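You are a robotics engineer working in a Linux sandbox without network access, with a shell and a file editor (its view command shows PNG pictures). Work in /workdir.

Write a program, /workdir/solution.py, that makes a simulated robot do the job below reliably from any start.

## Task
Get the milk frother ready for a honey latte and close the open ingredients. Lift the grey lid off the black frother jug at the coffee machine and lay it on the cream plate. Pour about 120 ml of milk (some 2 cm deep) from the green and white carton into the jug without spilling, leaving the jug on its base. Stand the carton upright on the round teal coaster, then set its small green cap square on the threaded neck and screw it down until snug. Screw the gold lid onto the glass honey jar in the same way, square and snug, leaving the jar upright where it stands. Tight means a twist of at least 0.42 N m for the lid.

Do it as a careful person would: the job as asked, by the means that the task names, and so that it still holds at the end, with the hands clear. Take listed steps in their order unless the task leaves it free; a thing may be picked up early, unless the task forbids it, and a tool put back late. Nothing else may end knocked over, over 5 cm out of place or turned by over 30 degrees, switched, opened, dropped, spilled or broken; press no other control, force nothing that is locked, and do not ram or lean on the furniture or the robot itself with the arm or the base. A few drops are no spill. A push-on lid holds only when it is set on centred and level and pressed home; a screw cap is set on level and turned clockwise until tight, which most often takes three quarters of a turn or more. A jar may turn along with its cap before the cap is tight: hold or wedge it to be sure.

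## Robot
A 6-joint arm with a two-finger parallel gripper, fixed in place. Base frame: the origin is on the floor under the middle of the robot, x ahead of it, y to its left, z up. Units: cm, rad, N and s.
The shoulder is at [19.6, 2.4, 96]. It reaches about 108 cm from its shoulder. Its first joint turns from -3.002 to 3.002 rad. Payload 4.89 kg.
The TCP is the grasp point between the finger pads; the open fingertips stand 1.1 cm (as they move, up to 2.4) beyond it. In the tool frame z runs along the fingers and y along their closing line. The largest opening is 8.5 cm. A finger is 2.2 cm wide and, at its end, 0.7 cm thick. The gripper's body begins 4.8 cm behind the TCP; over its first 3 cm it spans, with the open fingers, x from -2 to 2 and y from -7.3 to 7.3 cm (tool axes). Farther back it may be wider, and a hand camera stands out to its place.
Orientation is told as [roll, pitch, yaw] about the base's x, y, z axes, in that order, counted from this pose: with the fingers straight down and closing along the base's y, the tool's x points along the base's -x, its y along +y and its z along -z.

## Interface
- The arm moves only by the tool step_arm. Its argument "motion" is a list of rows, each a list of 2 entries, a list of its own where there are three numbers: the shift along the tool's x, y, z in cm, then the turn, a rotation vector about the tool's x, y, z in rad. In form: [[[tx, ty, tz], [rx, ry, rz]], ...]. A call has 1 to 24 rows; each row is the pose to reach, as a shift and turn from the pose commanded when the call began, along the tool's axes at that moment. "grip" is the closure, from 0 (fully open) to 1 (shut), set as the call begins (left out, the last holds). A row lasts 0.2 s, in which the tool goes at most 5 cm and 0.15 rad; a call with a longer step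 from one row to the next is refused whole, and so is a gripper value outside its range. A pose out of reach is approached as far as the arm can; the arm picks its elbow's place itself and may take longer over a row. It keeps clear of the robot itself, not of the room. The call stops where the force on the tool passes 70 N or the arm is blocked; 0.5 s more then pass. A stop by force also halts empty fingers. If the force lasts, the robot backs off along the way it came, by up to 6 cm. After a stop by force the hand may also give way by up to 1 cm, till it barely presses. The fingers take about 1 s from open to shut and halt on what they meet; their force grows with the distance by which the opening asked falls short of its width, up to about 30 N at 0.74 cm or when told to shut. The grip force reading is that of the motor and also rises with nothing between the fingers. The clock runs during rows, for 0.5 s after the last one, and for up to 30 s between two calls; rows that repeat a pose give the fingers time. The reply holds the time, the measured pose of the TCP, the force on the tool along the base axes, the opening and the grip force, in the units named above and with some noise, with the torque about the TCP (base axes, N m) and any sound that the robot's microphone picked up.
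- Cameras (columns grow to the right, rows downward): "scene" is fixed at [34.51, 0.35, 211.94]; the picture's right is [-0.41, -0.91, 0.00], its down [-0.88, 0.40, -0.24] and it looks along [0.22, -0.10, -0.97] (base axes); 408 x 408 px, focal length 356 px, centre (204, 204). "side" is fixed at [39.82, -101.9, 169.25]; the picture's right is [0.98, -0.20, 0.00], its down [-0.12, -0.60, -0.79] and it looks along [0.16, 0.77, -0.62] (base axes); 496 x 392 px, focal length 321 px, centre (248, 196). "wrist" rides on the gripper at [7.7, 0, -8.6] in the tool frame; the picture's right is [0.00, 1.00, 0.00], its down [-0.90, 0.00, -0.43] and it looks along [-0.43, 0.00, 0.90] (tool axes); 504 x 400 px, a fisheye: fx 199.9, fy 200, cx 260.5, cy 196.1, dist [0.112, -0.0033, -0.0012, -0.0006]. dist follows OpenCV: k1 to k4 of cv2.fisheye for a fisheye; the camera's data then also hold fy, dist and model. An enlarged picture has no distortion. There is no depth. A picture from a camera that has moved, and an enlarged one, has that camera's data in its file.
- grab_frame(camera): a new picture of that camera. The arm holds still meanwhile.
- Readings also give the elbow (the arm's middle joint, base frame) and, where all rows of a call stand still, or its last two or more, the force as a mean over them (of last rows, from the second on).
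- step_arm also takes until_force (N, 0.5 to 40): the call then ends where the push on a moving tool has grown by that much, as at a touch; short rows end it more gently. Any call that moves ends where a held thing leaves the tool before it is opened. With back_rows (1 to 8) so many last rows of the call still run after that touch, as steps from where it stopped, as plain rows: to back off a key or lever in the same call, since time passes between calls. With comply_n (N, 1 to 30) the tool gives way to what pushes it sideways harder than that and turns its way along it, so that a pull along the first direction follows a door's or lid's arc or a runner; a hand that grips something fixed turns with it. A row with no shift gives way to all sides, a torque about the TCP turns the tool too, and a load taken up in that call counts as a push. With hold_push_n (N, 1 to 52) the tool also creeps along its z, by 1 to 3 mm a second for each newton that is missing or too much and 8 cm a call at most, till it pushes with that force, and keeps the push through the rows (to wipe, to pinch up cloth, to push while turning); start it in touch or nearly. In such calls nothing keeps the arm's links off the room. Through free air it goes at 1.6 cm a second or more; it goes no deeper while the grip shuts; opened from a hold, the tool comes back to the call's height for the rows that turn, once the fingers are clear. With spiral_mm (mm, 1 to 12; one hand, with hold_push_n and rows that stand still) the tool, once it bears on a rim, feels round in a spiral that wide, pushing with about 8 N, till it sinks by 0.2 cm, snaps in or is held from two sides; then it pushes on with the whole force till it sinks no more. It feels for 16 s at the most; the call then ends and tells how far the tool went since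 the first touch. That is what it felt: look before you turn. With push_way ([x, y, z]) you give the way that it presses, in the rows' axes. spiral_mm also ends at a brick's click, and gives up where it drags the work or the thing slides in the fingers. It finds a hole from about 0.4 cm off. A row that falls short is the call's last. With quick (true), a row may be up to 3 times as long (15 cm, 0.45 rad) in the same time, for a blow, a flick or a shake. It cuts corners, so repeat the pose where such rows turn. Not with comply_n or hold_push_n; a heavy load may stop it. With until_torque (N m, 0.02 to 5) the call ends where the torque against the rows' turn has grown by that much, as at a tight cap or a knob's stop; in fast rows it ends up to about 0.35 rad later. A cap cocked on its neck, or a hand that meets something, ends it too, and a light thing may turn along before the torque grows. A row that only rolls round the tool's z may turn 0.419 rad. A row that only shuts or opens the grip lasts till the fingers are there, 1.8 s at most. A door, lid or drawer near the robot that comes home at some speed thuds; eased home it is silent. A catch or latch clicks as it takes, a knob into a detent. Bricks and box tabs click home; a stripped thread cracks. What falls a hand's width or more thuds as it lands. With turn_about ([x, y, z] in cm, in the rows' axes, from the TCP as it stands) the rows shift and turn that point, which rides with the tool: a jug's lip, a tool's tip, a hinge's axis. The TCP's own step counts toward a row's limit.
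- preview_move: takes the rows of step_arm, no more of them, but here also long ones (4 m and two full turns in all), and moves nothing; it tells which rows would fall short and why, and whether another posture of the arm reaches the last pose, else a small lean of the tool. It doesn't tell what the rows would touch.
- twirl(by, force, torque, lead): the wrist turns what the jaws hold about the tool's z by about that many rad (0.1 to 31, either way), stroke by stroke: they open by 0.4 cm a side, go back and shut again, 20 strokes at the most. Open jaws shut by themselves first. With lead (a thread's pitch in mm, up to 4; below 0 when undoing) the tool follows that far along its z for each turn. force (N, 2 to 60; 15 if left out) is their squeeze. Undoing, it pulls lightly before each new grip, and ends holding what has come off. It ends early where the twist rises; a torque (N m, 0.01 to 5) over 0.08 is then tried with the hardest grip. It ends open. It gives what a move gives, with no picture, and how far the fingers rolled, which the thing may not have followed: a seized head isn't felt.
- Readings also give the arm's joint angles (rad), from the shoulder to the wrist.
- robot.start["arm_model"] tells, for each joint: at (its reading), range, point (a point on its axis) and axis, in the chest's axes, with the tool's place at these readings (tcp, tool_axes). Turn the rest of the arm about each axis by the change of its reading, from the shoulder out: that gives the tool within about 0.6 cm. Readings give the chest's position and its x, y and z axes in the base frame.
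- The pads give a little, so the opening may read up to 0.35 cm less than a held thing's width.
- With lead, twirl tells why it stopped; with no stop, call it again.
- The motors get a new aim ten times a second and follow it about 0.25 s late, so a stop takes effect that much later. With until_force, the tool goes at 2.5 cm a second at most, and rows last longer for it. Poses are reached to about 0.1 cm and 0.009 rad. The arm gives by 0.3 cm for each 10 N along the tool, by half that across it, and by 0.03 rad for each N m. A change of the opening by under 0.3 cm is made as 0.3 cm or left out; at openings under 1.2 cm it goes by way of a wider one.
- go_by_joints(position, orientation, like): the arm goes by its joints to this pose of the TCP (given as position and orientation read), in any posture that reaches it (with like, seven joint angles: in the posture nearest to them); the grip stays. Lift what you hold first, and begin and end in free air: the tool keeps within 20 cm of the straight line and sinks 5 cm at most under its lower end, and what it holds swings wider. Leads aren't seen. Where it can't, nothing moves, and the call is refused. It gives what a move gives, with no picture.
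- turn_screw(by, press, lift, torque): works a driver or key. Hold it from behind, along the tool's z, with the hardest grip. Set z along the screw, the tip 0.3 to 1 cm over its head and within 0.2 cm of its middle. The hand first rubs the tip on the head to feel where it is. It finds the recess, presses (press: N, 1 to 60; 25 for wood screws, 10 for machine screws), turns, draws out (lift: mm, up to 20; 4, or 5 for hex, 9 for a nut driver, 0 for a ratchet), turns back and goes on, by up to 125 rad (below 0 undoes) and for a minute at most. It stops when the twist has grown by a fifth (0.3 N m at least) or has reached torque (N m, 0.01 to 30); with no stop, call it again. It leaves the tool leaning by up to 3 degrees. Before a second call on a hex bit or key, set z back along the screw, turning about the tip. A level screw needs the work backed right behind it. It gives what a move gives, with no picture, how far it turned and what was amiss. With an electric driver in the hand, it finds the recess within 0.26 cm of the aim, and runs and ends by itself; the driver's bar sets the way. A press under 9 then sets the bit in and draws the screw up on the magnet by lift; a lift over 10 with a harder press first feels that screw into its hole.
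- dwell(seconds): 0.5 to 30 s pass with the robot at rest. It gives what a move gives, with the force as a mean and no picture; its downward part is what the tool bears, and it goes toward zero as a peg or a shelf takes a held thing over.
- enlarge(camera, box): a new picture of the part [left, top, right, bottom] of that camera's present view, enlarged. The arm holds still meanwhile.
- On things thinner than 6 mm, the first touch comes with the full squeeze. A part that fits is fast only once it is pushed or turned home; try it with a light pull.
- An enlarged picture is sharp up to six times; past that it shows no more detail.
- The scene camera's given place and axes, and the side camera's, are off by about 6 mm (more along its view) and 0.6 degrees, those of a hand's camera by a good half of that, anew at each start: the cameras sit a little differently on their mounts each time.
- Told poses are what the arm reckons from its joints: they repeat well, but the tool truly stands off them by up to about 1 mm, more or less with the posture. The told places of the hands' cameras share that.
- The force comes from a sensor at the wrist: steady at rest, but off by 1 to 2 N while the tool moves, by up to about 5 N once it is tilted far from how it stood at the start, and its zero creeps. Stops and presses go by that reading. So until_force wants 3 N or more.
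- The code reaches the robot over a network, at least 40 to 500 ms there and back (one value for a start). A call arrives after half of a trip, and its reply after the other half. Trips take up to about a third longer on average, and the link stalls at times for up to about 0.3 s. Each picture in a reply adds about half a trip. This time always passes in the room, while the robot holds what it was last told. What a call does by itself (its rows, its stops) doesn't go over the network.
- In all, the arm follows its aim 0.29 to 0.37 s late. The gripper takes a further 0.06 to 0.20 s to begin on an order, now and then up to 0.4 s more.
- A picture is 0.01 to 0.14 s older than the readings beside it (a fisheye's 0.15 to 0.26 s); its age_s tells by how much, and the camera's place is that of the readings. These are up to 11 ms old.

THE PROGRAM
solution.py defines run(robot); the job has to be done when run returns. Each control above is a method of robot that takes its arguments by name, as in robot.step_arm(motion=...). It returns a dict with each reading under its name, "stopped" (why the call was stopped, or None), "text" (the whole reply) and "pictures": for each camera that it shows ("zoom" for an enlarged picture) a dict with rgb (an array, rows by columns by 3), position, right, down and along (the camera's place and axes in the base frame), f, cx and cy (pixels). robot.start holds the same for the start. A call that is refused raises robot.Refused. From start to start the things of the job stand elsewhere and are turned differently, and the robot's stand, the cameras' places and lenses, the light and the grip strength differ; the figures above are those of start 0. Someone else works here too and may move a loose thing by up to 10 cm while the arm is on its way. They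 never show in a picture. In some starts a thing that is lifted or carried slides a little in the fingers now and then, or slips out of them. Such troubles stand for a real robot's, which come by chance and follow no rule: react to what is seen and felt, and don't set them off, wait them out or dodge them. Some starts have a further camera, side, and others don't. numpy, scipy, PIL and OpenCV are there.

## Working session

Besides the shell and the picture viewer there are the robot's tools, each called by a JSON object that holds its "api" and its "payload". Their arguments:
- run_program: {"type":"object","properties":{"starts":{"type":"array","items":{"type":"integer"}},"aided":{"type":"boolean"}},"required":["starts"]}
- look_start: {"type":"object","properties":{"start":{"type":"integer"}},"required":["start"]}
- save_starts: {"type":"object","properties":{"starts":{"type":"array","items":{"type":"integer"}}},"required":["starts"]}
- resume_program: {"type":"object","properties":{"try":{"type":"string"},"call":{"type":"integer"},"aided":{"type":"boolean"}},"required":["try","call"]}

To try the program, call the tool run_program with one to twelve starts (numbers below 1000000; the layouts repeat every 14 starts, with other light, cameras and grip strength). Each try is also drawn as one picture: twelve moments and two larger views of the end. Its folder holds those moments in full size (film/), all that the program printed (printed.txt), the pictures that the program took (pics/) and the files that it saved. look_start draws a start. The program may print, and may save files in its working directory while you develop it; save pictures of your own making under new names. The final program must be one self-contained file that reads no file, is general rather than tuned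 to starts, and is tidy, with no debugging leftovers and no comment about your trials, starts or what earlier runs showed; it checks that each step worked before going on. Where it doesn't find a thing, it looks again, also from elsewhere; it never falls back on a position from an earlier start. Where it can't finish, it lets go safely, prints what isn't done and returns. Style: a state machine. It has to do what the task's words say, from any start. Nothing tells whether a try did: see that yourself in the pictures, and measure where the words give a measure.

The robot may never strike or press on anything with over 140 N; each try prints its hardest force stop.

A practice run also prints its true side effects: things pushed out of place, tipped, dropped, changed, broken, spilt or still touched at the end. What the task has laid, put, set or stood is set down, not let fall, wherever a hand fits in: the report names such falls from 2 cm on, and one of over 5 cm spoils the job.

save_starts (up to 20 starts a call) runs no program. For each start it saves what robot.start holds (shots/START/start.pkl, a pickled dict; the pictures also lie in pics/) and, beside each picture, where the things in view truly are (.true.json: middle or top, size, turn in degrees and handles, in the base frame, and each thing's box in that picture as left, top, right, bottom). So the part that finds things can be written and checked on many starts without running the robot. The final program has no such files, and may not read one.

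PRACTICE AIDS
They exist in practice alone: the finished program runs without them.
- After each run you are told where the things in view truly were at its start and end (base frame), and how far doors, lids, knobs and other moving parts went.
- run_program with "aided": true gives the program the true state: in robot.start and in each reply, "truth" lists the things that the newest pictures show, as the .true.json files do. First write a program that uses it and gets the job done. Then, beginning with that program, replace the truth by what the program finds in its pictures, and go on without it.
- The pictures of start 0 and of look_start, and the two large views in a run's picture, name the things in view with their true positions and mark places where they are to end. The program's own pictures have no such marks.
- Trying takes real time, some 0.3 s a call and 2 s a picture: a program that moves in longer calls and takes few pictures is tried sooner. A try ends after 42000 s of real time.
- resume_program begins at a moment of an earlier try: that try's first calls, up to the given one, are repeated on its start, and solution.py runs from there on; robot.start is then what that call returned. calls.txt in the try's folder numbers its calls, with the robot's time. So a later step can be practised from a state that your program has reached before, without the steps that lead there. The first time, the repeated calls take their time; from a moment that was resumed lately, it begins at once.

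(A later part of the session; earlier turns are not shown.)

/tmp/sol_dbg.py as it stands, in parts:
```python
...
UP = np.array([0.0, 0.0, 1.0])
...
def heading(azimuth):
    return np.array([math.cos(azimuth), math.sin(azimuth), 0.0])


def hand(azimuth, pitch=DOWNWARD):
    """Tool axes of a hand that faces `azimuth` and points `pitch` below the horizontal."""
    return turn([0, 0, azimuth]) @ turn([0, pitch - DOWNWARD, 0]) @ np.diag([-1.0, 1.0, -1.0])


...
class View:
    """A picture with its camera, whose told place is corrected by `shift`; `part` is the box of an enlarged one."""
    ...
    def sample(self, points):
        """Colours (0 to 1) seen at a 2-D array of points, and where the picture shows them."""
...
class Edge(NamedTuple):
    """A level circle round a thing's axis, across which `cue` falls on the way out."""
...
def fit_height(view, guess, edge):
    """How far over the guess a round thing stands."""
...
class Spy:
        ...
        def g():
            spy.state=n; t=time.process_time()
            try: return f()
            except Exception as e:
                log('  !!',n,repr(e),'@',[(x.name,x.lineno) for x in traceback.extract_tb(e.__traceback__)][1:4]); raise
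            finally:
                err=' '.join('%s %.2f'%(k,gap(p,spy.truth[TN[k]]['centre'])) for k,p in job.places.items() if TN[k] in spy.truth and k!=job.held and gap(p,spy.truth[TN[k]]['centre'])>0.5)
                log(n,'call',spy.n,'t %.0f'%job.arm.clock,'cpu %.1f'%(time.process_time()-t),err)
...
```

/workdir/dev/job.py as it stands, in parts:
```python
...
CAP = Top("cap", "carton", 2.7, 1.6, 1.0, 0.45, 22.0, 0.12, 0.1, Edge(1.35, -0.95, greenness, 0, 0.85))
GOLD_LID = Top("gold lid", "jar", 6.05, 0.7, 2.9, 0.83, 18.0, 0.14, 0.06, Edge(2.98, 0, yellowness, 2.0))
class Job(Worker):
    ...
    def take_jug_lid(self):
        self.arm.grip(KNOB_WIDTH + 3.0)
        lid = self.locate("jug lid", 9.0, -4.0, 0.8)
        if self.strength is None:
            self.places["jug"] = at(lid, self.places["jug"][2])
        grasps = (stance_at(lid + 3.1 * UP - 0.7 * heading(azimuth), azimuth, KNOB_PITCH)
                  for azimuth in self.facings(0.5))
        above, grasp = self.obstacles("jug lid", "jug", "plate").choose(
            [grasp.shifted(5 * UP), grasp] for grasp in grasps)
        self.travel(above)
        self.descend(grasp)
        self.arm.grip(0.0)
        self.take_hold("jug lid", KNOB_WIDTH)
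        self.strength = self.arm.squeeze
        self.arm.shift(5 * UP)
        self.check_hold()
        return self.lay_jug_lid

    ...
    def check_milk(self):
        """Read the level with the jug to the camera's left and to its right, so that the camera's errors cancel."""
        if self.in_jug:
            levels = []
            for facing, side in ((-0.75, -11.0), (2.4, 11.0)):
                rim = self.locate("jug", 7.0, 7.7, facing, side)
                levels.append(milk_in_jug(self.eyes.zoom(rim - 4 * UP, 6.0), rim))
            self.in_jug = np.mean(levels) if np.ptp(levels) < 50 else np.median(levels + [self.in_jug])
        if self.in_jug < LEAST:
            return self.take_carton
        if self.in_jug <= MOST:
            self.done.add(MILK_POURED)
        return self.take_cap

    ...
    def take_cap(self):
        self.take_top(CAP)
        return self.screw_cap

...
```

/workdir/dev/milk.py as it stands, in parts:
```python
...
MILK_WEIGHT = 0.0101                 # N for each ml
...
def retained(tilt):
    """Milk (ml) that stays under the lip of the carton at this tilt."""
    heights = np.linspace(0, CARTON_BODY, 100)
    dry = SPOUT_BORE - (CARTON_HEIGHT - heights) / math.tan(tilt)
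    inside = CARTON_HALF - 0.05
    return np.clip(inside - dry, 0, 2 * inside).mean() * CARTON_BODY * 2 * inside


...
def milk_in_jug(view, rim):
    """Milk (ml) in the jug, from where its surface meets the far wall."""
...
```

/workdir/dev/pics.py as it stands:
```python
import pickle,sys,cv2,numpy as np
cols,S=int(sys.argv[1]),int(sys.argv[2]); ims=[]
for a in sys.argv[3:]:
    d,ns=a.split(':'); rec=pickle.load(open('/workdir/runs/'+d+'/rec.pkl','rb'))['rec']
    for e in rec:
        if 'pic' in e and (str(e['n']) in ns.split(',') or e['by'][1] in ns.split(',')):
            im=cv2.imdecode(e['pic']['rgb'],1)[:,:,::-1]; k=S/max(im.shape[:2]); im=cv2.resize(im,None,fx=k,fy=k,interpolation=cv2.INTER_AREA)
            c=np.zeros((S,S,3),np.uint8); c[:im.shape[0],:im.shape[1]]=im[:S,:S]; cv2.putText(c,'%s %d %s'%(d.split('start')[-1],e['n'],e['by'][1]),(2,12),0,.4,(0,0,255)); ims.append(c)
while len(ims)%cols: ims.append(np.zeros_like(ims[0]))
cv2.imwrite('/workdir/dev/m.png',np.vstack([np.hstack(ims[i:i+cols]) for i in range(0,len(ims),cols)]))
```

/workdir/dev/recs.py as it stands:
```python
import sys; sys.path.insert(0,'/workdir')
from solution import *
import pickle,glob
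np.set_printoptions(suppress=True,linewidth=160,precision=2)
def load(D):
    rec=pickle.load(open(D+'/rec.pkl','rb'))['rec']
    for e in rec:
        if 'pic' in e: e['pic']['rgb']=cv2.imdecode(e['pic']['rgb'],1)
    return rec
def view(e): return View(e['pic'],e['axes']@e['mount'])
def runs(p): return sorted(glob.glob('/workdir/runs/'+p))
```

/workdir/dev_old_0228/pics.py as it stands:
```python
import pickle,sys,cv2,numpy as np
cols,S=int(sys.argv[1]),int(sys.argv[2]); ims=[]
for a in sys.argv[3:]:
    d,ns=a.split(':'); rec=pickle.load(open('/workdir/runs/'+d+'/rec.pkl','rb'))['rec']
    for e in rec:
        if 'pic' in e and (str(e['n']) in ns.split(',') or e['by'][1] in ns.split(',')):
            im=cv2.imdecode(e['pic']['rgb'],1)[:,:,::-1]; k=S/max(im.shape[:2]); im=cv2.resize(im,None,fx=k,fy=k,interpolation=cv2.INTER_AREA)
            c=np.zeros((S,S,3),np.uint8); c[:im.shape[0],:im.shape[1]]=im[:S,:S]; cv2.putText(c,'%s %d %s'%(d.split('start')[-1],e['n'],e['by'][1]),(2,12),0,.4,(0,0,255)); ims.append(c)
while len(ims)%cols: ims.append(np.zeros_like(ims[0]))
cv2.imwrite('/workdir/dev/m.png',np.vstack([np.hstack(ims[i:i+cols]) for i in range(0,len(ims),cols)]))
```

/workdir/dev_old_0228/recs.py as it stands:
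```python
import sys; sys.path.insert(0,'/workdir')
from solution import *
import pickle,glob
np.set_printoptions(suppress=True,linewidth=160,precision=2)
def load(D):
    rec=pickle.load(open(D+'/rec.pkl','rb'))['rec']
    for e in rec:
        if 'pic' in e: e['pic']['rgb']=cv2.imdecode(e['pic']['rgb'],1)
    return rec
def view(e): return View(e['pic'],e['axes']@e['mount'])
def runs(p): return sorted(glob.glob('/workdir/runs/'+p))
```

View /workdir/dev/m.png

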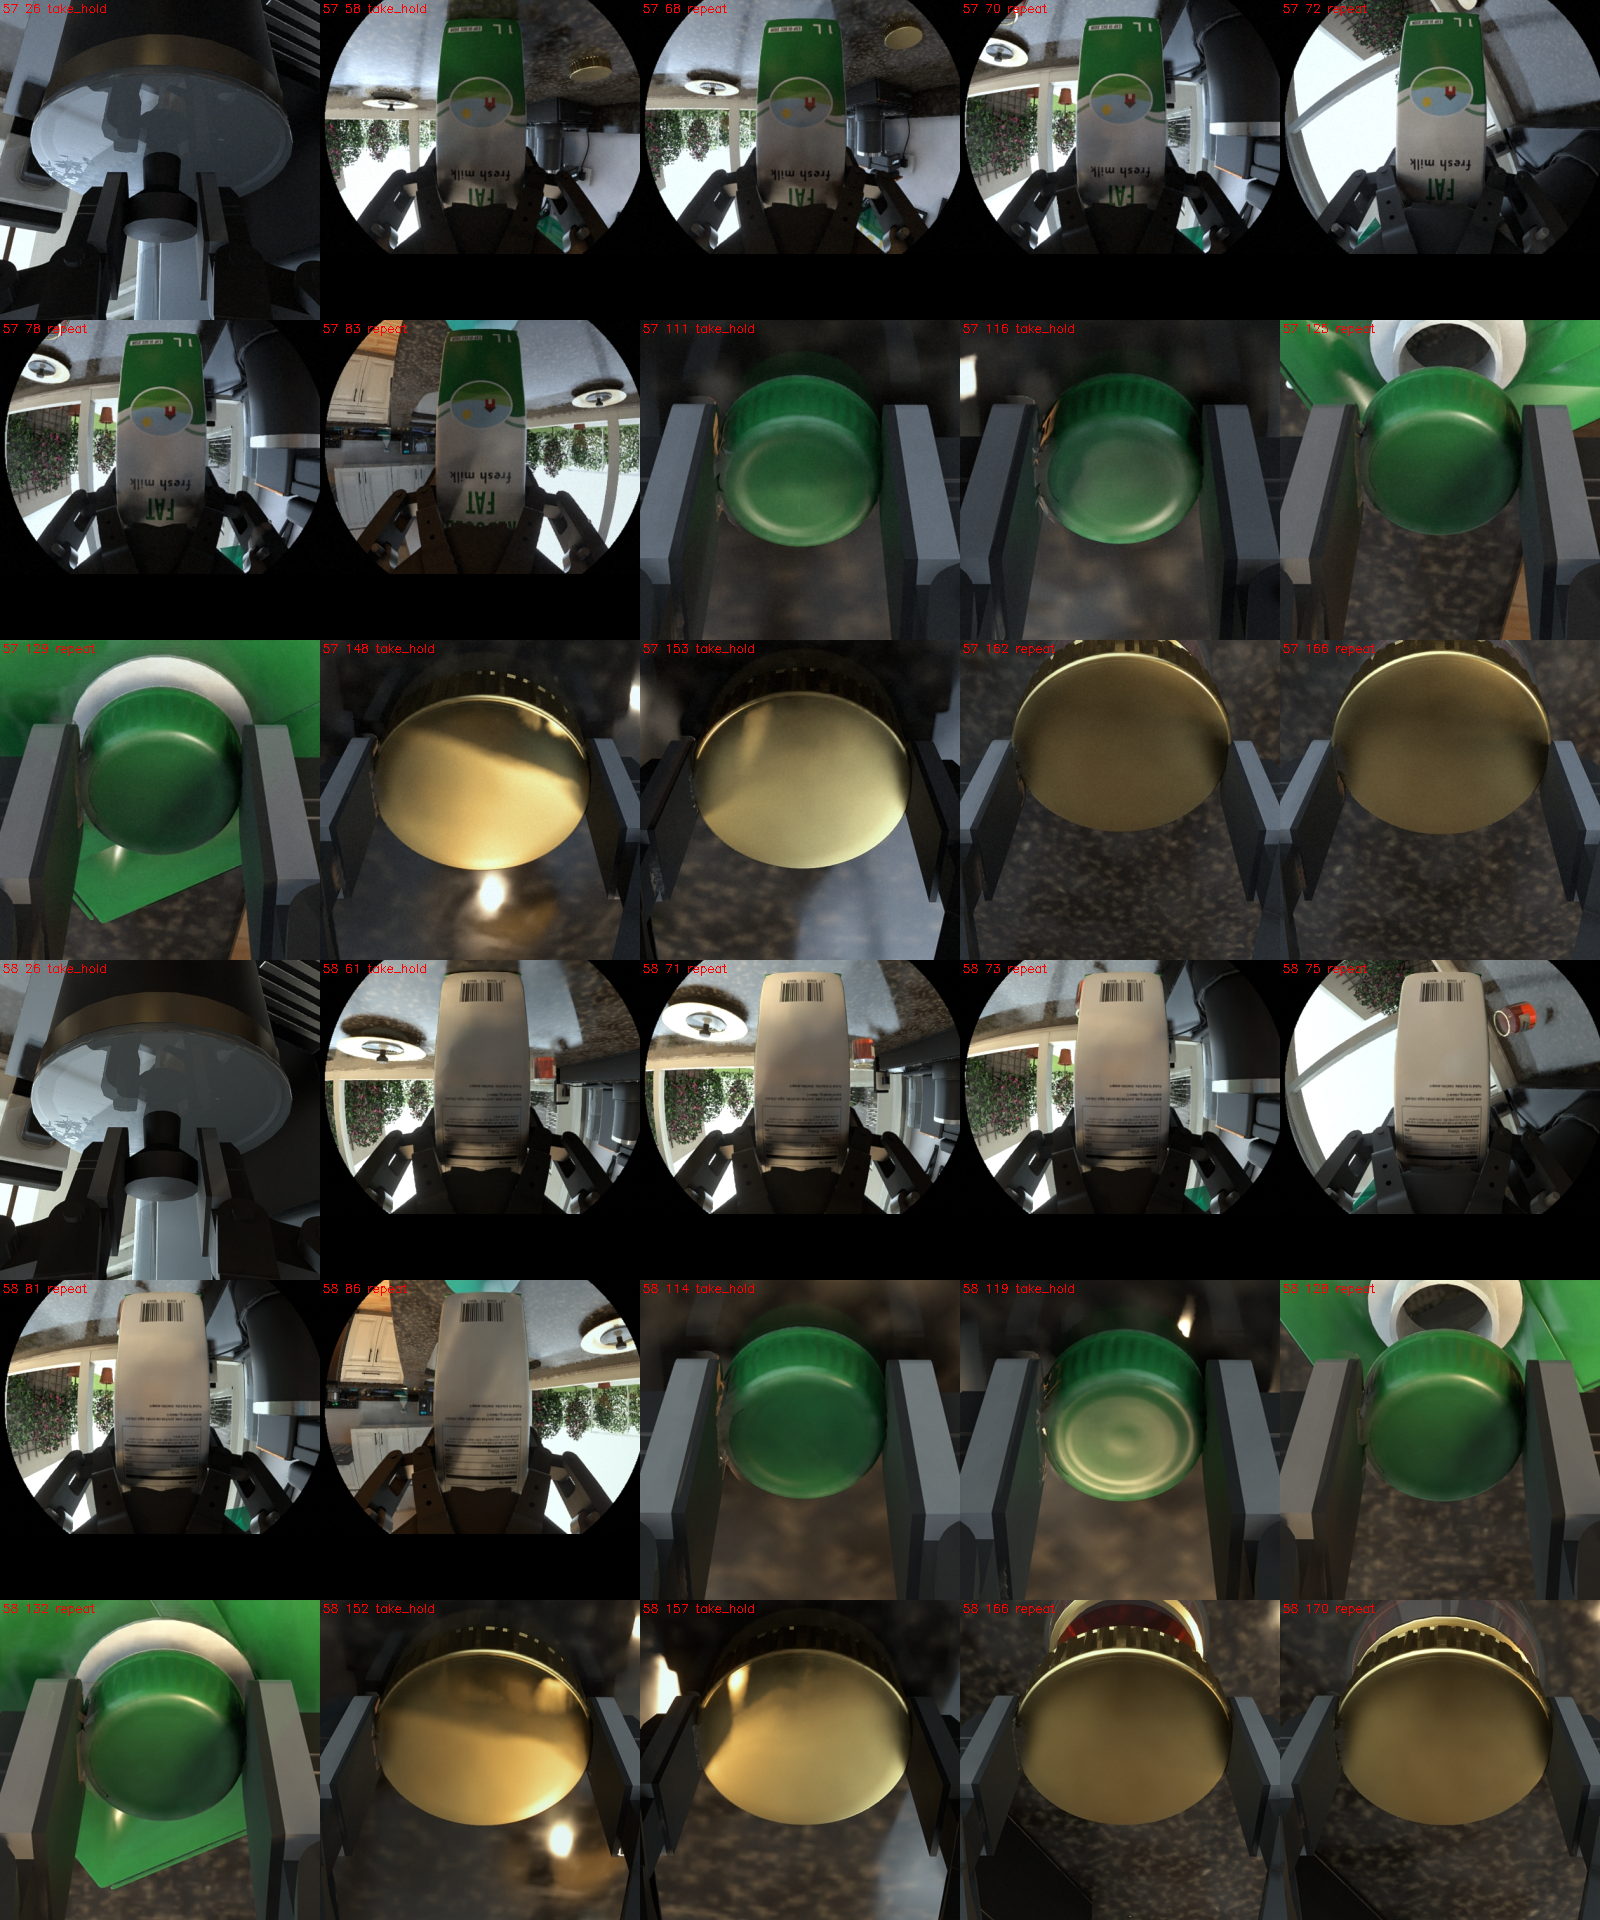

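```bash
cd /workdir/dev; cat > t32.py <<'EOF'
from recs import *
out=[]
for D in runs('01[5-9]*')+runs('02*'):
    try: rec=pickle.load(open(D+'/rec.pkl','rb'))['rec']
    except Exception: continue
    first=None
    for e in rec:
        if 'pic' not in e or 'state' not in e: continue
        k='cap' if e['state'] in('take_cap','screw_cap') else 'gold' if 'gold' in e['state'] else None
        if not k or k not in e['truth']: continue
        t=e['truth'][k]; rel=e['axes'].T@(np.array(t['centre'])-e['tcp'])
        by=e['by'][1]
        if by=='take_hold': first=e,rel
        elif by=='repeat' and first:
            d=rel-first[1]; h=rec[rec.index(e)+1].get('snap',{}).get('hold') if False else None
            out.append((D.split('/')[-1],k,first[0],e,d,t['tilt']))
            if abs(d).max()>0.16 or t['tilt']>1: print(D.split('/')[-1],k,e['n'],'slide',d,'tilt',t['tilt'])
print(len(out)); pickle.dump(out,open('slides.pkl','wb'))
EOF
python t32.py; python - <<'EOF'
import pickle,glob,numpy as np
# all moves while a top is held, older runs too: lateral offsets of the held top from the TCP
for D in sorted(glob.glob('/workdir/runs/01[35]*')):
    try: rec=pickle.load(open(D+'/rec.pkl','rb'))['rec']
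    except Exception: continue
    o=[]
    for e in rec:
        r=e['reply']
        if 'position' not in r or r['grip_force']<10: continue
        for k,w in (('cap',2.7),('gold',6.05)):
            if k in e['truth'] and abs(r['width']-w)<0.3:
                d=np.array(e['truth'][k]['centre'])-r['position']
                if np.linalg.norm(d)<4: o.append((k,np.hypot(*d[:2]),d[2],e['truth'][k]['tilt']))
    print(D[-11:],[(k,'lat %.2f z %.1f..%.1f tilt %d'%(max(x[1] for x in o if x[0]==k),min(x[2] for x in o if x[0]==k),max(x[2] for x in o if x[0]==k),max(x[3] for x in o if x[0]==k))) for k in ('cap','gold') if any(x[0]==k for x in o)])
EOF
```

```text
019_start39 cap 113 slide [-0.14 -0.05  0.35] tilt 0
019_start39 cap 117 slide [-0.12 -0.05  0.29] tilt 0
019_start39 cap 124 slide [-0.05  0.01  0.26] tilt 0
019_start40 cap 123 slide [-0.17  0.03  0.05] tilt 0
020_start46 cap 111 slide [ 0.09 -0.13  0.29] tilt 0
020_start46 cap 115 slide [-0.   -0.09  0.34] tilt 0
020_start46 gold 147 slide [-0.06 -0.05 -0.42] tilt 1
020_start46 gold 151 slide [ 0.01 -0.07 -0.45] tilt 0
023_start47 cap 121 slide [-0.07 -0.05  0.34] tilt 1
023_start47 cap 125 slide [-0.09 -0.02  0.32] tilt 0
023_start47 gold 157 slide [-0.05  0.03 -0.7 ] tilt 1
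023_start47 gold 161 slide [-0.    0.11 -0.64] tilt 1
023_start48 gold 159 slide [-0.09 -0.02 -0.  ] tilt 7
023_start48 gold 163 slide [-0.23 -0.05 -0.  ] tilt 0
023_start49 cap 167 slide [-0.01  0.04  0.19] tilt 0
023_start50 cap 125 slide [0.06 0.06 0.68] tilt 0
023_start50 cap 129 slide [ 0.12 -0.01  0.63] tilt 0
023_start50 gold 166 slide [ 0.03 -0.05 -0.84] tilt 0
023_start50 gold 170 slide [ 0.12 -0.06 -1.08] tilt 0
023_start51 cap 228 slide [-0.05 -0.05 -0.37] tilt 1
023_start51 cap 232 slide [-0.02  0.04 -0.33] tilt 0
025_start53 gold 213 slide [ 0.11  0.04 -1.07] tilt 0
025_start53 gold 217 slide [ 0.1   0.04 -1.09] tilt 0
025_start57 cap 125 slide [-0.06  0.01  0.22] tilt 0
025_start57 cap 129 slide [0.05 0.07 0.24] tilt 0
025_start57 gold 162 slide [0.85 0.05 0.59] tilt 3
025_start57 gold 166 slide [0.84 0.04 0.59] tilt 1
104
/013_start0 [('cap', 'lat 0.08 z -2.1..-2.0 tilt 1')]
013_start11 [('cap', 'lat 0.14 z -2.1..-2.0 tilt 1'), ('gold', 'lat 0.08 z -2.2..-1.4 tilt 1')]
/013_start3 [('cap', 'lat 0.10 z -2.2..-2.0 tilt 1'), ('gold', 'lat 0.07 z -1.5..-1.5 tilt 1')]
/013_start4 []
015_start28 [('cap', 'lat 0.09 z -2.1..-2.0 tilt 1'), ('gold', 'lat 0.08 z -1.6..-0.9 tilt 1')]
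015_start29 [('cap', 'lat 0.16 z -2.3..-2.0 tilt 1')]
015_start30 [('cap', 'lat 0.16 z -2.1..-1.9 tilt 1'), ('gold', 'lat 0.18 z -1.3..-1.0 tilt 1')]
015_start31 [('cap', 'lat 0.12 z -2.1..-2.0 tilt 0'), ('gold', 'lat 0.11 z -1.6..-1.5 tilt 1')]
015_start32 [('cap', 'lat 0.11 z -2.1..-2.0 tilt 1'), ('gold', 'lat 0.11 z -1.6..-1.5 tilt 1')]
015_start33 [('cap', 'lat 0.17 z -2.2..-2.1 tilt 0'), ('gold', 'lat 0.13 z -1.5..-1.4 tilt 0')]
015_start34 []
015_start35 [('cap', 'lat 0.15 z -2.3..-2.1 tilt 2')]
015_start36 []
015_start37 [('cap', 'lat 0.08 z -2.3..-2.0 tilt 1')]
```

```bash
cd /workdir/dev; cat > t33.py <<'EOF'
from recs import *
import time
S=pickle.load(open('slides.pkl','rb'))
def fit_slide(view, guess, edges, way):
    ahead, up = np.meshgrid(*[np.arange(-1.4, 1.4, 0.025)] * 2)
    centres = guess + ahead.reshape(-1, 1, 1) * way + up.reshape(-1, 1, 1) * UP
    score = 0.0
    for edge in edges:
        angles = np.linspace(-math.pi, math.pi, 72, endpoint=False) + math.pi / 72
        angles = angles[(abs(angles) >= edge.near) & (abs(angles) <= edge.far)]
        angles += math.atan2(*(view.position - guess)[1::-1])
        spokes = np.array([heading(angle) for angle in angles])
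        inner, outer = (edge.cue(view.sample(centres + edge.height * UP + (edge.radius + off) * spokes)[0]) for off in (-OFF, OFF))
        fall = abs(inner - outer) if edge.either else inner - outer
        score += (fall / (abs(fall) + SAT)).sum(axis=1)
    best = ndimage.gaussian_filter(score.reshape(up.shape), 1.0).argmax()
    return np.array([ahead.flat[best], up.flat[best]])
OFF,SAT=0.035,0.08
def dec(e):
    p=dict(e['pic']); p['rgb']=cv2.imdecode(p['rgb'],1); return p
def test(E,only):
    errs=[]
    for name,k,a,b,d,tilt in S:
        if k!=only: continue
        va=View(dec(a),a['axes']@a['mount']); vb=View(dict(dec(a),rgb=dec(b)['rgb']),a['axes']@a['mount'])
        origin=a['tcp']-(1.6 if k=='cap' else 0.7)*UP; way=a['axes'][:,0]
        fa,fb=fit_slide(va,origin,E,way),fit_slide(vb,origin,E,way); est=(fb-fa)*[1,-1]
        err=est-d[[0,2]]; errs.append(err)
        if abs(err).max()>0.2 or tilt>1: print('  ',name,b['n'],'true',d[[0,2]],'est',est,'first',fa,'tilt',tilt)
    errs=np.array(errs); print(only,len(errs),'median',np.median(errs,0),'mad',np.median(abs(errs),0),'p90',np.percentile(abs(errs),90,axis=0))
if __name__=='__main__':
    t=time.time()
    test([Edge(2.98,0,yellowness,1.9),Edge(2.98,0,yellowness,0,1.3)],'gold')
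    test([Edge(1.35,-0.95,greenness,0,1.1),Edge(1.29,0,lightness,1.9,either=True)],'cap')
    print(time.time()-t)
EOF
python t33.py
```

```text
   023_start47 157 true [-0.05 -0.7 ] est [ 1.1  -1.57] first [-1.1  -0.98] tilt 1
   023_start47 161 true [-0.   -0.64] est [ 1.1  -1.57] first [-1.1  -0.98] tilt 1
   023_start48 159 true [-0.09 -0.  ] est [0.05 0.3 ] first [ 0.12 -0.  ] tilt 7
   023_start48 163 true [-0.23 -0.  ] est [-0.02 -0.  ] first [ 0.12 -0.  ] tilt 0
   023_start52 272 true [-0.01  0.1 ] est [ 0.1 -0.1] first [ 0.15 -0.03] tilt 0
   025_start55 168 true [0.   0.11] est [ 0.1  -0.12] first [ 0.15 -0.08] tilt 0
   025_start55 172 true [0.03 0.08] est [ 0.1  -0.12] first [ 0.15 -0.08] tilt 0
   025_start57 162 true [0.85 0.59] est [0.77 0.67] first [-0.03 -0.08] tilt 3
gold 39 median [ 0.02 -0.09] mad [0.05 0.09] p90 [0.15 0.21]
   019_start38 113 true [0.07 0.15] est [-0.2  0.3] first [-0.03 -0.03] tilt 0
   019_start38 125 true [0.13 0.09] est [-0.07  0.15] first [-0.03 -0.03] tilt 0
   019_start38 148 true [0.12 0.06] est [-0.1   0.17] first [-0.03 -0.03] tilt 0
   019_start38 167 true [0.01 0.05] est [-0.25  0.4 ] first [-0.03 -0.03] tilt 0
   019_start38 194 true [0.08 0.11] est [-0.27  0.45] first [-0.03 -0.03] tilt 0
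   019_start38 237 true [0.12 0.11] est [-0.1   0.17] first [-0.03 -0.03] tilt 0
   019_start39 113 true [-0.14  0.35] est [-0.15  0.57] first [-0.1 -0.2] tilt 0
   019_start39 124 true [-0.05  0.26] est [-0.15  0.55] first [-0.1 -0.2] tilt 0
   020_start42 118 true [0.02 0.02] est [-0.12  0.22] first [ 0.07 -0.13] tilt 0
   020_start43 116 true [0.01 0.05] est [-0.2   0.27] first [0.1  0.05] tilt 0
   020_start44 113 true [0.08 0.01] est [-0.2   0.37] first [-0.08 -0.18] tilt 0
   020_start45 115 true [-0.12  0.06] est [ 1.  -1.8] first [-0.2  -0.43] tilt 0
   020_start45 119 true [-0.1   0.05] est [ 0.17 -0.32] first [-0.2  -0.43] tilt 0
   023_start47 121 true [-0.07  0.34] est [ 0.25 -0.07] first [-0.28 -0.63] tilt 1
   023_start47 125 true [-0.09  0.32] est [0.15 0.05] first [-0.28 -0.63] tilt 0
   023_start48 119 true [-0.13  0.06] est [ 0.32 -0.6 ] first [-0.35 -0.65] tilt 0
   023_start48 123 true [-0.12  0.04] est [ 0.2  -0.45] first [-0.35 -0.65] tilt 0
   023_start50 125 true [0.06 0.68] est [0.27 0.17] first [-0.38 -0.75] tilt 0
   023_start50 129 true [0.12 0.63] est [0.3 0.1] first [-0.38 -0.75] tilt 0
   023_start52 236 true [-0.02 -0.  ] est [ 0.15 -0.22] first [-0.25 -0.6 ] tilt 0
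   023_start52 240 true [-0.02  0.03] est [ 0.1  -0.17] first [-0.25 -0.6 ] tilt 0
   025_start53 174 true [ 0.04 -0.  ] est [ 0.27 -0.5 ] first [-0.38 -0.65] tilt 0
   025_start53 178 true [0.04 0.03] est [ 0.3  -0.52] first [-0.38 -0.65] tilt 0
   025_start54 130 true [0.08 0.11] est [ 0.12 -0.17] first [ 0.02 -0.1 ] tilt 0
   025_start55 134 true [-0.04  0.05] est [ 0.27 -0.45] first [-0.38 -0.65] tilt 0
   025_start56 126 true [-0.01 -0.  ] est [ 0.3  -0.42] first [-0.4  -0.63] tilt 0
   025_start56 130 true [0.   0.02] est [ 0.27 -0.42] first [-0.4  -0.63] tilt 0
   025_start58 128 true [ 0.12 -0.01] est [ 0.15 -0.3 ] first [-0.4  -0.68] tilt 0
   025_start58 132 true [0.1  0.07] est [ 0.32 -0.55] first [-0.4  -0.68] tilt 0
cap 65 median [-0.1   0.02] mad [0.17 0.11] p90 [0.3 0.5]
22.89033007621765
```

```bash
cd /workdir/dev; cat > t34.py <<'EOF'
from t33 import *
import t33
def absolute(E,only,verbose=0.22):
    errs=[]; seen=set()
    for name,k,a,b,d,tilt in S:
        if k!=only: continue
        for e in (a,b):
            if (name,e['n']) in seen: continue
            seen.add((name,e['n']))
            v=View(dec(e),e['axes']@e['mount']); origin=e['tcp']-(1.6 if k=='cap' else 0.7)*UP; way=e['axes'][:,0]
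            t=np.array(e['truth'][k]['centre'])+(0.45 if k=='cap' else 0.75)*UP-origin; t=np.array([t@way,t[2]])
            f=fit_slide(v,origin,E,way); errs.append(np.r_[f-t,e is a])
            if abs(f-t).max()>verbose: print('  ',name,e['n'],'first' if e is a else 'later','true',t,'est',f,'tilt',e['truth'][k]['tilt'])
    errs=np.array(errs)
    for m in (1,0):
        x=errs[errs[:,2]==m,:2]; print(only,'first' if m else 'later',len(x),'median',np.median(x,0),'sd',x.std(0),'max',abs(x).max(0))
if __name__=='__main__':
    absolute([Edge(2.98,0,yellowness,1.9),Edge(2.98,0,yellowness,0,1.3)],'gold',0.25)
    absolute([Edge(1.35,-0.95,greenness,0,1.1),Edge(1.29,0,lightness,1.9,either=True),Edge(1.29,0,greenness,1.9)],'cap',0.3)
    absolute([Edge(1.35,-0.95,greenness,0,1.1),Edge(1.29,0,vivid_green,1.9,either=True)],'cap',0.3)
EOF
python t34.py
```

```text
   020_start46 151 later true [-0.08  0.51] est [0.17 0.7 ] tilt 0
   023_start47 148 first true [-0.09 -0.01] est [-1.1  -0.98] tilt 0
   023_start48 163 later true [-0.15  0.01] est [0.12 0.12] tilt 0
   023_start50 166 later true [-0.03  0.83] est [0.22 0.95] tilt 0
gold first 18 median [ 0.1  -0.06] sd [0.26 0.21] max [1.01 0.96]
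gold later 39 median [0.09 0.03] sd [0.07 0.07] max [0.27 0.24]
   019_start38 117 later true [ 0.13 -0.02] est [-0.23 -0.43] tilt 0
   019_start38 121 later true [ 0.18 -0.01] est [-0.15 -0.38] tilt 0
   019_start38 125 later true [ 0.19 -0.03] est [-0.13 -0.38] tilt 0
   019_start38 129 later true [ 0.15 -0.02] est [-0.15 -0.33] tilt 0
   019_start38 140 later true [ 0.1  -0.01] est [-0.23 -0.38] tilt 0
   019_start38 144 later true [ 0.14 -0.05] est [-0.23 -0.43] tilt 0
   019_start38 148 later true [0.18 0.  ] est [-0.2 -0.4] tilt 0
   019_start38 152 later true [ 0.17 -0.05] est [-0.18 -0.38] tilt 0
   019_start38 156 later true [ 0.17 -0.05] est [-0.33 -0.58] tilt 0
   019_start38 167 later true [0.06 0.01] est [-0.23 -0.35] tilt 0
   019_start38 171 later true [0.08 0.02] est [-0.2  -0.38] tilt 0
   019_start38 175 later true [ 0.11 -0.05] est [-0.25 -0.45] tilt 0
   019_start38 179 later true [0.1 0. ] est [-0.18 -0.35] tilt 0
   019_start38 183 later true [ 0.14 -0.04] est [-0.23 -0.45] tilt 0
   019_start38 198 later true [ 0.13 -0.07] est [-0.23 -0.45] tilt 0
   019_start38 202 later true [ 0.15 -0.06] est [-0.2 -0.4] tilt 0
   019_start38 206 later true [ 0.15 -0.04] est [-0.2 -0.4] tilt 0
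   019_start38 210 later true [0.12 0.  ] est [-0.18 -0.38] tilt 0
   019_start38 225 later true [ 0.12 -0.05] est [-0.2 -0.4] tilt 0
   019_start38 229 later true [0.11 0.  ] est [-0.18 -0.35] tilt 0
   019_start38 233 later true [ 0.11 -0.05] est [-0.28 -0.5 ] tilt 0
   019_start38 237 later true [ 0.18 -0.05] est [-0.15 -0.38] tilt 0
   019_start39 117 later true [-0.06 -0.2 ] est [-0.3 -0.8] tilt 0
   019_start39 124 later true [-0.01 -0.17] est [0.17 0.25] tilt 0
   019_start40 116 later true [0.08 0.05] est [-0.25 -0.63] tilt 0
   019_start40 123 later true [-0.    0.02] est [0.45 0.6 ] tilt 0
   020_start42 122 later true [0.14 0.04] est [-0.13 -0.6 ] tilt 0
   020_start43 116 later true [0.03 0.01] est [-0.28 -0.55] tilt 0
   020_start44 117 later true [-0.1  -0.06] est [-0.33 -0.7 ] tilt 0
   020_start45 119 later true [-0.05  0.05] est [-0.23 -0.48] tilt 0
   020_start46 111 later true [ 0.07 -0.24] est [-0.25 -0.78] tilt 0
   020_start46 115 later true [-0.02 -0.29] est [-0.33 -0.88] tilt 0
   023_start47 111 first true [0.08 0.02] est [-0.25 -0.6 ] tilt 0
   023_start47 125 later true [-0.  -0.3] est [-0.3 -0.9] tilt 0
   023_start48 109 first true [0.02 0.06] est [-0.4  -0.73] tilt 0
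   023_start48 123 later true [-0.1   0.02] est [-0.38 -0.6 ] tilt 0
   023_start49 171 later true [ 0.12 -0.08] est [-0.33 -0.7 ] tilt 0
   023_start50 115 first true [-0.04  0.04] est [-0.43 -0.83] tilt 0
   023_start50 129 later true [ 0.08 -0.59] est [-0.33 -1.25] tilt 0
   023_start51 232 later true [0.   0.42] est [-0.28  0.02] tilt 0
   023_start52 226 first true [-0.04  0.02] est [-0.3  -0.68] tilt 0
   023_start52 240 later true [-0.05 -0.01] est [-0.35 -0.63] tilt 0
   025_start53 178 later true [-0.01  0.03] est [-0.25 -0.48] tilt 0
   025_start54 134 later true [ 0.04 -0.02] est [-0.25 -0.48] tilt 1
   025_start55 134 later true [0.03 0.01] est [-0.3  -0.63] tilt 0
   025_start56 130 later true [0.04 0.02] est [-0.13 -0.4 ] tilt 0
   025_start57 129 later true [ 0.05 -0.19] est [-0.33 -0.8 ] tilt 0
   025_start58 132 later true [ 0.01 -0.02] est [-0.3 -0.5] tilt 0
cap first 20 median [-0.09 -0.17] sd [0.15 0.25] max [0.42 0.86]
cap later 65 median [-0.28 -0.36] sd [0.16 0.23] max [0.49 0.67]
   019_start39 124 later true [-0.01 -0.17] est [-0.6 -1. ] tilt 0
   019_start40 123 later true [-0.    0.02] est [-0.63 -1.4 ] tilt 0
cap first 20 median [-0.03 -0.11] sd [0.08 0.06] max [0.17 0.21]
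cap later 65 median [-0.1  -0.06] sd [0.12 0.21] max [0.62 1.42]
```

```bash
cd /workdir/dev; cat > t35.py <<'EOF'
from recs import *
from t33 import S,dec
def fit_slide(view, guess, edges, way, sideways, upward):
    ahead, up = np.meshgrid(*(np.arange(-reach, reach + 0.01, 0.025) for reach in (sideways, upward)))
    centres = guess + ahead.reshape(-1, 1, 1) * way + up.reshape(-1, 1, 1) * UP
    score = 0.0
    for edge in edges:
        angles = np.linspace(-math.pi, math.pi, 72, endpoint=False) + math.pi / 72
        angles = angles[(abs(angles) >= edge.near) & (abs(angles) <= edge.far)]
        angles += math.atan2(*(view.position - guess)[1::-1])
        spokes = np.array([heading(angle) for angle in angles])
        inner, outer = (edge.cue(view.sample(centres + edge.height * UP + (edge.radius + off) * spokes)[0]) for off in (-0.035, 0.035))
        fall = abs(inner - outer) if edge.either else inner - outer
        score += (fall / (abs(fall) + 0.08)).sum(axis=1)
    best = ndimage.gaussian_filter(score.reshape(up.shape), 1.0).argmax()
    return np.array([ahead.flat[best], up.flat[best]])
for only,E,top in (('gold',[Edge(2.98,0,yellowness,1.9),Edge(2.98,0,yellowness,0,1.3)],GOLD_LID),('cap',[Edge(1.35,-0.95,greenness,0,1.1),Edge(1.29,0,vivid_green,1.9,either=True)],CAP)):
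    R=[]
    for name,k,a,b,d,tilt in S:
        if k!=only: continue
        va=View(dec(a),a['axes']@a['mount']); vb=View(dict(dec(a),rgb=dec(b)['rgb']),a['axes']@a['mount'])
        origin=a['tcp']-top.grasp*UP; way=a['axes'][:,0]
        old=fit_height(va,origin,top.edge)-fit_height(vb,origin,top.edge)
        one=fit_slide(va,origin,E[:1],way,0,0.5)[1]-fit_slide(vb,origin,E[:1],way,0,1.4)[1]
        two=fit_slide(va,origin,E,way,0,0.5)[1]-fit_slide(vb,origin,E,way,0,1.4)[1]
        f=fit_slide(va,origin,E,way,0.3,0.4); g=fit_slide(vb,origin,E,way,1.2,1.4)
        R.append([old-d[2],one-d[2],two-d[2],g[0]-d[0],g[0]-f[0]-d[0]])
        if abs(old)>0.2: print('  ',name,b['n'],'true',d[[0,2]],'old %.2f one %.2f two %.2f | dx abs %.2f diff %.2f'%(old,one,two,g[0],g[0]-f[0]))
    R=np.array(R); print(only,'median',np.median(R,0),'p90',np.percentile(abs(R),90,axis=0),'max',abs(R).max(0))
EOF
python t35.py
```

```text
   020_start46 147 true [-0.06 -0.42] old -0.50 one -0.52 two -0.52 | dx abs 0.10 diff -0.00
   020_start46 151 true [ 0.01 -0.45] old -0.52 one -0.52 two -0.42 | dx abs 0.12 diff 0.02
   023_start47 157 true [-0.05 -0.7 ] old -0.70 one -0.67 two -0.65 | dx abs -0.00 diff 0.12
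   023_start47 161 true [-0.   -0.64] old -0.68 one -0.67 two -0.65 | dx abs -0.00 diff 0.12
   023_start48 159 true [-0.09 -0.  ] old -0.22 one -0.20 two 0.55 | dx abs 0.17 diff 0.05
   023_start50 166 true [ 0.03 -0.84] old -0.88 one -0.85 two -0.80 | dx abs 0.12 diff -0.03
   023_start50 170 true [ 0.12 -1.08] old -1.10 one -1.07 two -1.12 | dx abs 0.12 diff -0.03
   025_start53 213 true [ 0.11 -1.07] old -1.14 one -1.15 two -1.12 | dx abs 0.05 diff 0.05
   025_start53 217 true [ 0.1  -1.09] old -1.14 one -1.15 two -1.12 | dx abs 0.05 diff 0.05
   025_start57 162 true [0.85 0.59] old 1.46 one 1.23 two -1.22 | dx abs 0.75 diff 0.77
   025_start57 166 true [0.84 0.59] old 1.34 one 1.35 two 1.35 | dx abs 0.82 diff 0.85
gold median [-0.06 -0.06 -0.    0.06  0.02] p90 [0.11 0.13 0.16 0.24 0.14] max [0.87 0.76 1.81 0.33 0.2 ]
   019_start39 113 true [-0.14  0.35] old 0.32 one 0.28 two 0.28 | dx abs -0.05 diff -0.03
   019_start39 117 true [-0.12  0.29] old 0.30 one 0.30 two 0.30 | dx abs -0.03 diff -0.00
   019_start39 124 true [-0.05  0.26] old 0.26 one 0.25 two 0.25 | dx abs -0.08 diff -0.05
   020_start46 111 true [0.09 0.29] old 0.28 one 0.28 two 0.28 | dx abs -0.08 diff -0.05
   020_start46 115 true [-0.    0.34] old 0.26 one 0.28 two 0.28 | dx abs -0.03 diff -0.00
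   023_start47 121 true [-0.07  0.34] old 0.34 one 0.38 two 0.30 | dx abs 0.10 diff 0.05
   023_start47 125 true [-0.09  0.32] old 0.32 one 0.30 two 0.30 | dx abs -0.00 diff -0.05
   023_start50 125 true [0.06 0.68] old 0.66 one 0.68 two 0.63 | dx abs -0.00 diff 0.05
   023_start50 129 true [0.12 0.63] old 0.64 one 0.63 two 0.63 | dx abs -0.03 diff 0.02
   023_start51 228 true [-0.05 -0.37] old -0.40 one -0.30 two -0.40 | dx abs -0.03 diff 0.10
   023_start51 232 true [-0.02 -0.33] old -0.36 one -0.32 two -0.40 | dx abs -0.08 diff 0.05
   025_start57 125 true [-0.06  0.22] old 0.28 one 0.25 two 0.23 | dx abs -0.13 diff -0.00
   025_start57 129 true [0.05 0.24] old 0.26 one 0.25 two 0.23 | dx abs -0.13 diff -0.00
cap median [-0.04 -0.04 -0.05 -0.06 -0.05] p90 [0.11 0.09 0.09 0.17 0.15] max [0.15 0.17 0.15 0.25 0.22]
```

```bash
cd /workdir/dev; cat > t36.py <<'EOF'
from recs import *
from scipy.optimize import least_squares
P=[]
for D in sum((runs(p) for p in sys.argv[1:]),[]):
    rec=pickle.load(open(D+'/rec.pkl','rb'))['rec']; ev=[]; lv=[]; back=None
    for e in rec:
        r=e['reply']
        if e['state']=='pour' and 'position' in r and back is None:
            ax=Rotation.from_euler('xyz',r['orientation']).as_matrix()@hand(0); tilt=math.atan2(-ax[2,1],ax[1,1])
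            if e['by'][1]=='meter': ev.append(('tip',r['clock'],tilt,len(e['args']['motion']))); V=e['snap']['in_carton']
            elif e['by'][1]=='weight': ev.append(('w',r['clock'],-r['mean force'][2]/MILK_WEIGHT))
            elif ev:
                m=np.array(e['args']['motion']); pause=int(np.argmax(np.abs(m).reshape(len(m),-1).max(1)>1e-6))
                back=r['clock']-0.5-0.2*(len(m)-pause); prev=ev[-1][1]; lag=back-0.2*pause-prev
        if 'pic' in e and e['by'][1]=='check_milk' and len(lv)<2:
            p=dict(e['pic']); p['rgb']=cv2.imdecode(p['rgb'],1); lv.append(milk_in_jug(View(p,e['axes']@e['mount']),e['places']['jug']))
    if ev: P.append(dict(name=D[-2:],ev=ev,back=back,level=np.mean(lv),V=V,lag=lag))
pickle.dump(P,open('pours.pkl','wb'))
def sim(p,V,k,head,n=1.5):
    t0=p['ev'][0][1]-head; ts=np.arange(t0,p['back']+0.4,0.02); v=V; out=[]
    tips=[(e[1]-head,retained(e[2])) for e in p['ev'] if e[0]=='tip']
    for t in ts:
        kept=[kk for tt,kk in tips if tt<=t+1e-9][-1]; v-=0.02*k*100**(1.5-n)*max(v-kept,0)**n; out.append(v)
    return ts,np.array(out)
def res(x,n,show=False):
    k,head=x[:2]; R=[]
    for p,dv in zip(P,x[2:]):
        V=p['V']+dv; ts,v=sim(p,V,k,head,n); seg=[]; segs=[]
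        for e in p['ev']:
            if e[0]=='tip': seg=[]; segs.append(seg)
            else: seg.append(e[2]-np.interp(e[1]-0.7,ts,v))
        r=np.hstack([np.array(s)-np.mean(s) for s in segs if s]); R+=list(r/3)+[dv/40,(V-v[-1]-p['level'])/5]
        if show: print(p['name'],'V%.0f dv %.0f'%(p['V'],dv),'poured %.0f level %.0f'%(V-v[-1],p['level']),'lag %.2f hold %.1f'%(p['lag'],p['back']-p['ev'][0][1]),r)
    return np.array(R)
for n in (1.5,1.0,2.0):
    f=least_squares(res,[0.015,0.5]+[0]*len(P),args=(n,),x_scale=[.003,.2]+[20]*len(P),diff_step=None,jac='3-point') if False else None
    best=None
    from scipy.optimize import minimize
    def jac(x,n):
        h=np.array([5e-4,0.04]+[2.]*len(P)); return np.array([(res(x+np.eye(len(x))[i]*h,n)-res(x-np.eye(len(x))[i]*h,n))/(2*h[i]) for i in range(len(x))]).T
    f=least_squares(res,[0.015,0.5]+[0]*len(P),jac,args=(n,),x_scale=[.003,.2]+[20]*len(P),max_nfev=12)
    print('n',n,'k %.4f head %.2f cost %.1f'%(f.x[0],f.x[1],2*f.cost),'sd',np.sqrt(np.diag(np.linalg.inv(f.jac.T@f.jac)))[:2]*[100,1]); res(f.x,n,True)
EOF
python t36.py '025*'; python pics.py 4 400 025_start53:check_milk 025_start54:check_milk 025_start55:check_milk 025_start56:check_milk 025_start57:check_milk 025_start58:check_milk
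```

```text
n 1.5 k 0.0207 head 0.72 cost 9.0 sd [0.34 0.09]
53 V602 dv -22 poured 132 level 132 lag 0.10 hold 7.6 [ 0.38 -0.36  0.04 -0.92  0.47  0.39]
54 V657 dv 13 poured 144 level 145 lag 0.50 hold 5.8 [-0.47 -1.02  1.79 -0.31]
55 V707 dv -8 poured 138 level 141 lag 0.20 hold 7.9 [-3.46  0.94  3.34  0.75 -2.68  1.11]
56 V648 dv 9 poured 137 level 136 lag 0.40 hold 4.8 [ 1.43 -0.91 -0.52]
57 V810 dv 8 poured 143 level 144 lag 0.40 hold 5.5 [-0.14 -2.4   2.55]
58 V808 dv 5 poured 130 level 127 lag 0.30 hold 4.2 [ 2.93 -0.62 -2.31]
n 1.0 k 0.0261 head 0.91 cost 12.1 sd [0.32 0.1 ]
53 V602 dv -43 poured 133 level 132 lag 0.10 hold 7.6 [ 1.04 -1.03 -0.48 -0.95  0.73  0.68]
54 V657 dv -9 poured 144 level 145 lag 0.50 hold 5.8 [-0.21 -1.93  1.7   0.44]
55 V707 dv -29 poured 138 level 141 lag 0.20 hold 7.9 [-3.07  0.11  2.88  0.88 -2.25  1.46]
56 V648 dv -11 poured 138 level 136 lag 0.40 hold 4.8 [ 1.75 -1.59 -0.16]
57 V810 dv -13 poured 143 level 144 lag 0.40 hold 5.5 [ 0.27 -3.07  2.79]
58 V808 dv -15 poured 131 level 127 lag 0.30 hold 4.2 [ 3.63 -1.35 -2.27]
n 2.0 k 0.0152 head 0.59 cost 10.6 sd [0.29 0.09]
53 V602 dv -4 poured 132 level 132 lag 0.10 hold 7.6 [-0.31  0.33  0.61 -0.78  0.24 -0.09]
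54 V657 dv 31 poured 144 level 145 lag 0.50 hold 5.8 [-0.51 -0.22  1.8  -1.07]
55 V707 dv 10 poured 138 level 141 lag 0.20 hold 7.9 [-3.9   1.76  3.9   0.77 -3.04  0.51]
56 V648 dv 27 poured 137 level 136 lag 0.40 hold 4.8 [ 1.32 -0.37 -0.95]
57 V810 dv 26 poured 143 level 144 lag 0.40 hold 5.5 [-0.36 -1.87  2.23]
58 V808 dv 22 poured 129 level 127 lag 0.30 hold 4.2 [ 2.45 -0.01 -2.45]
```

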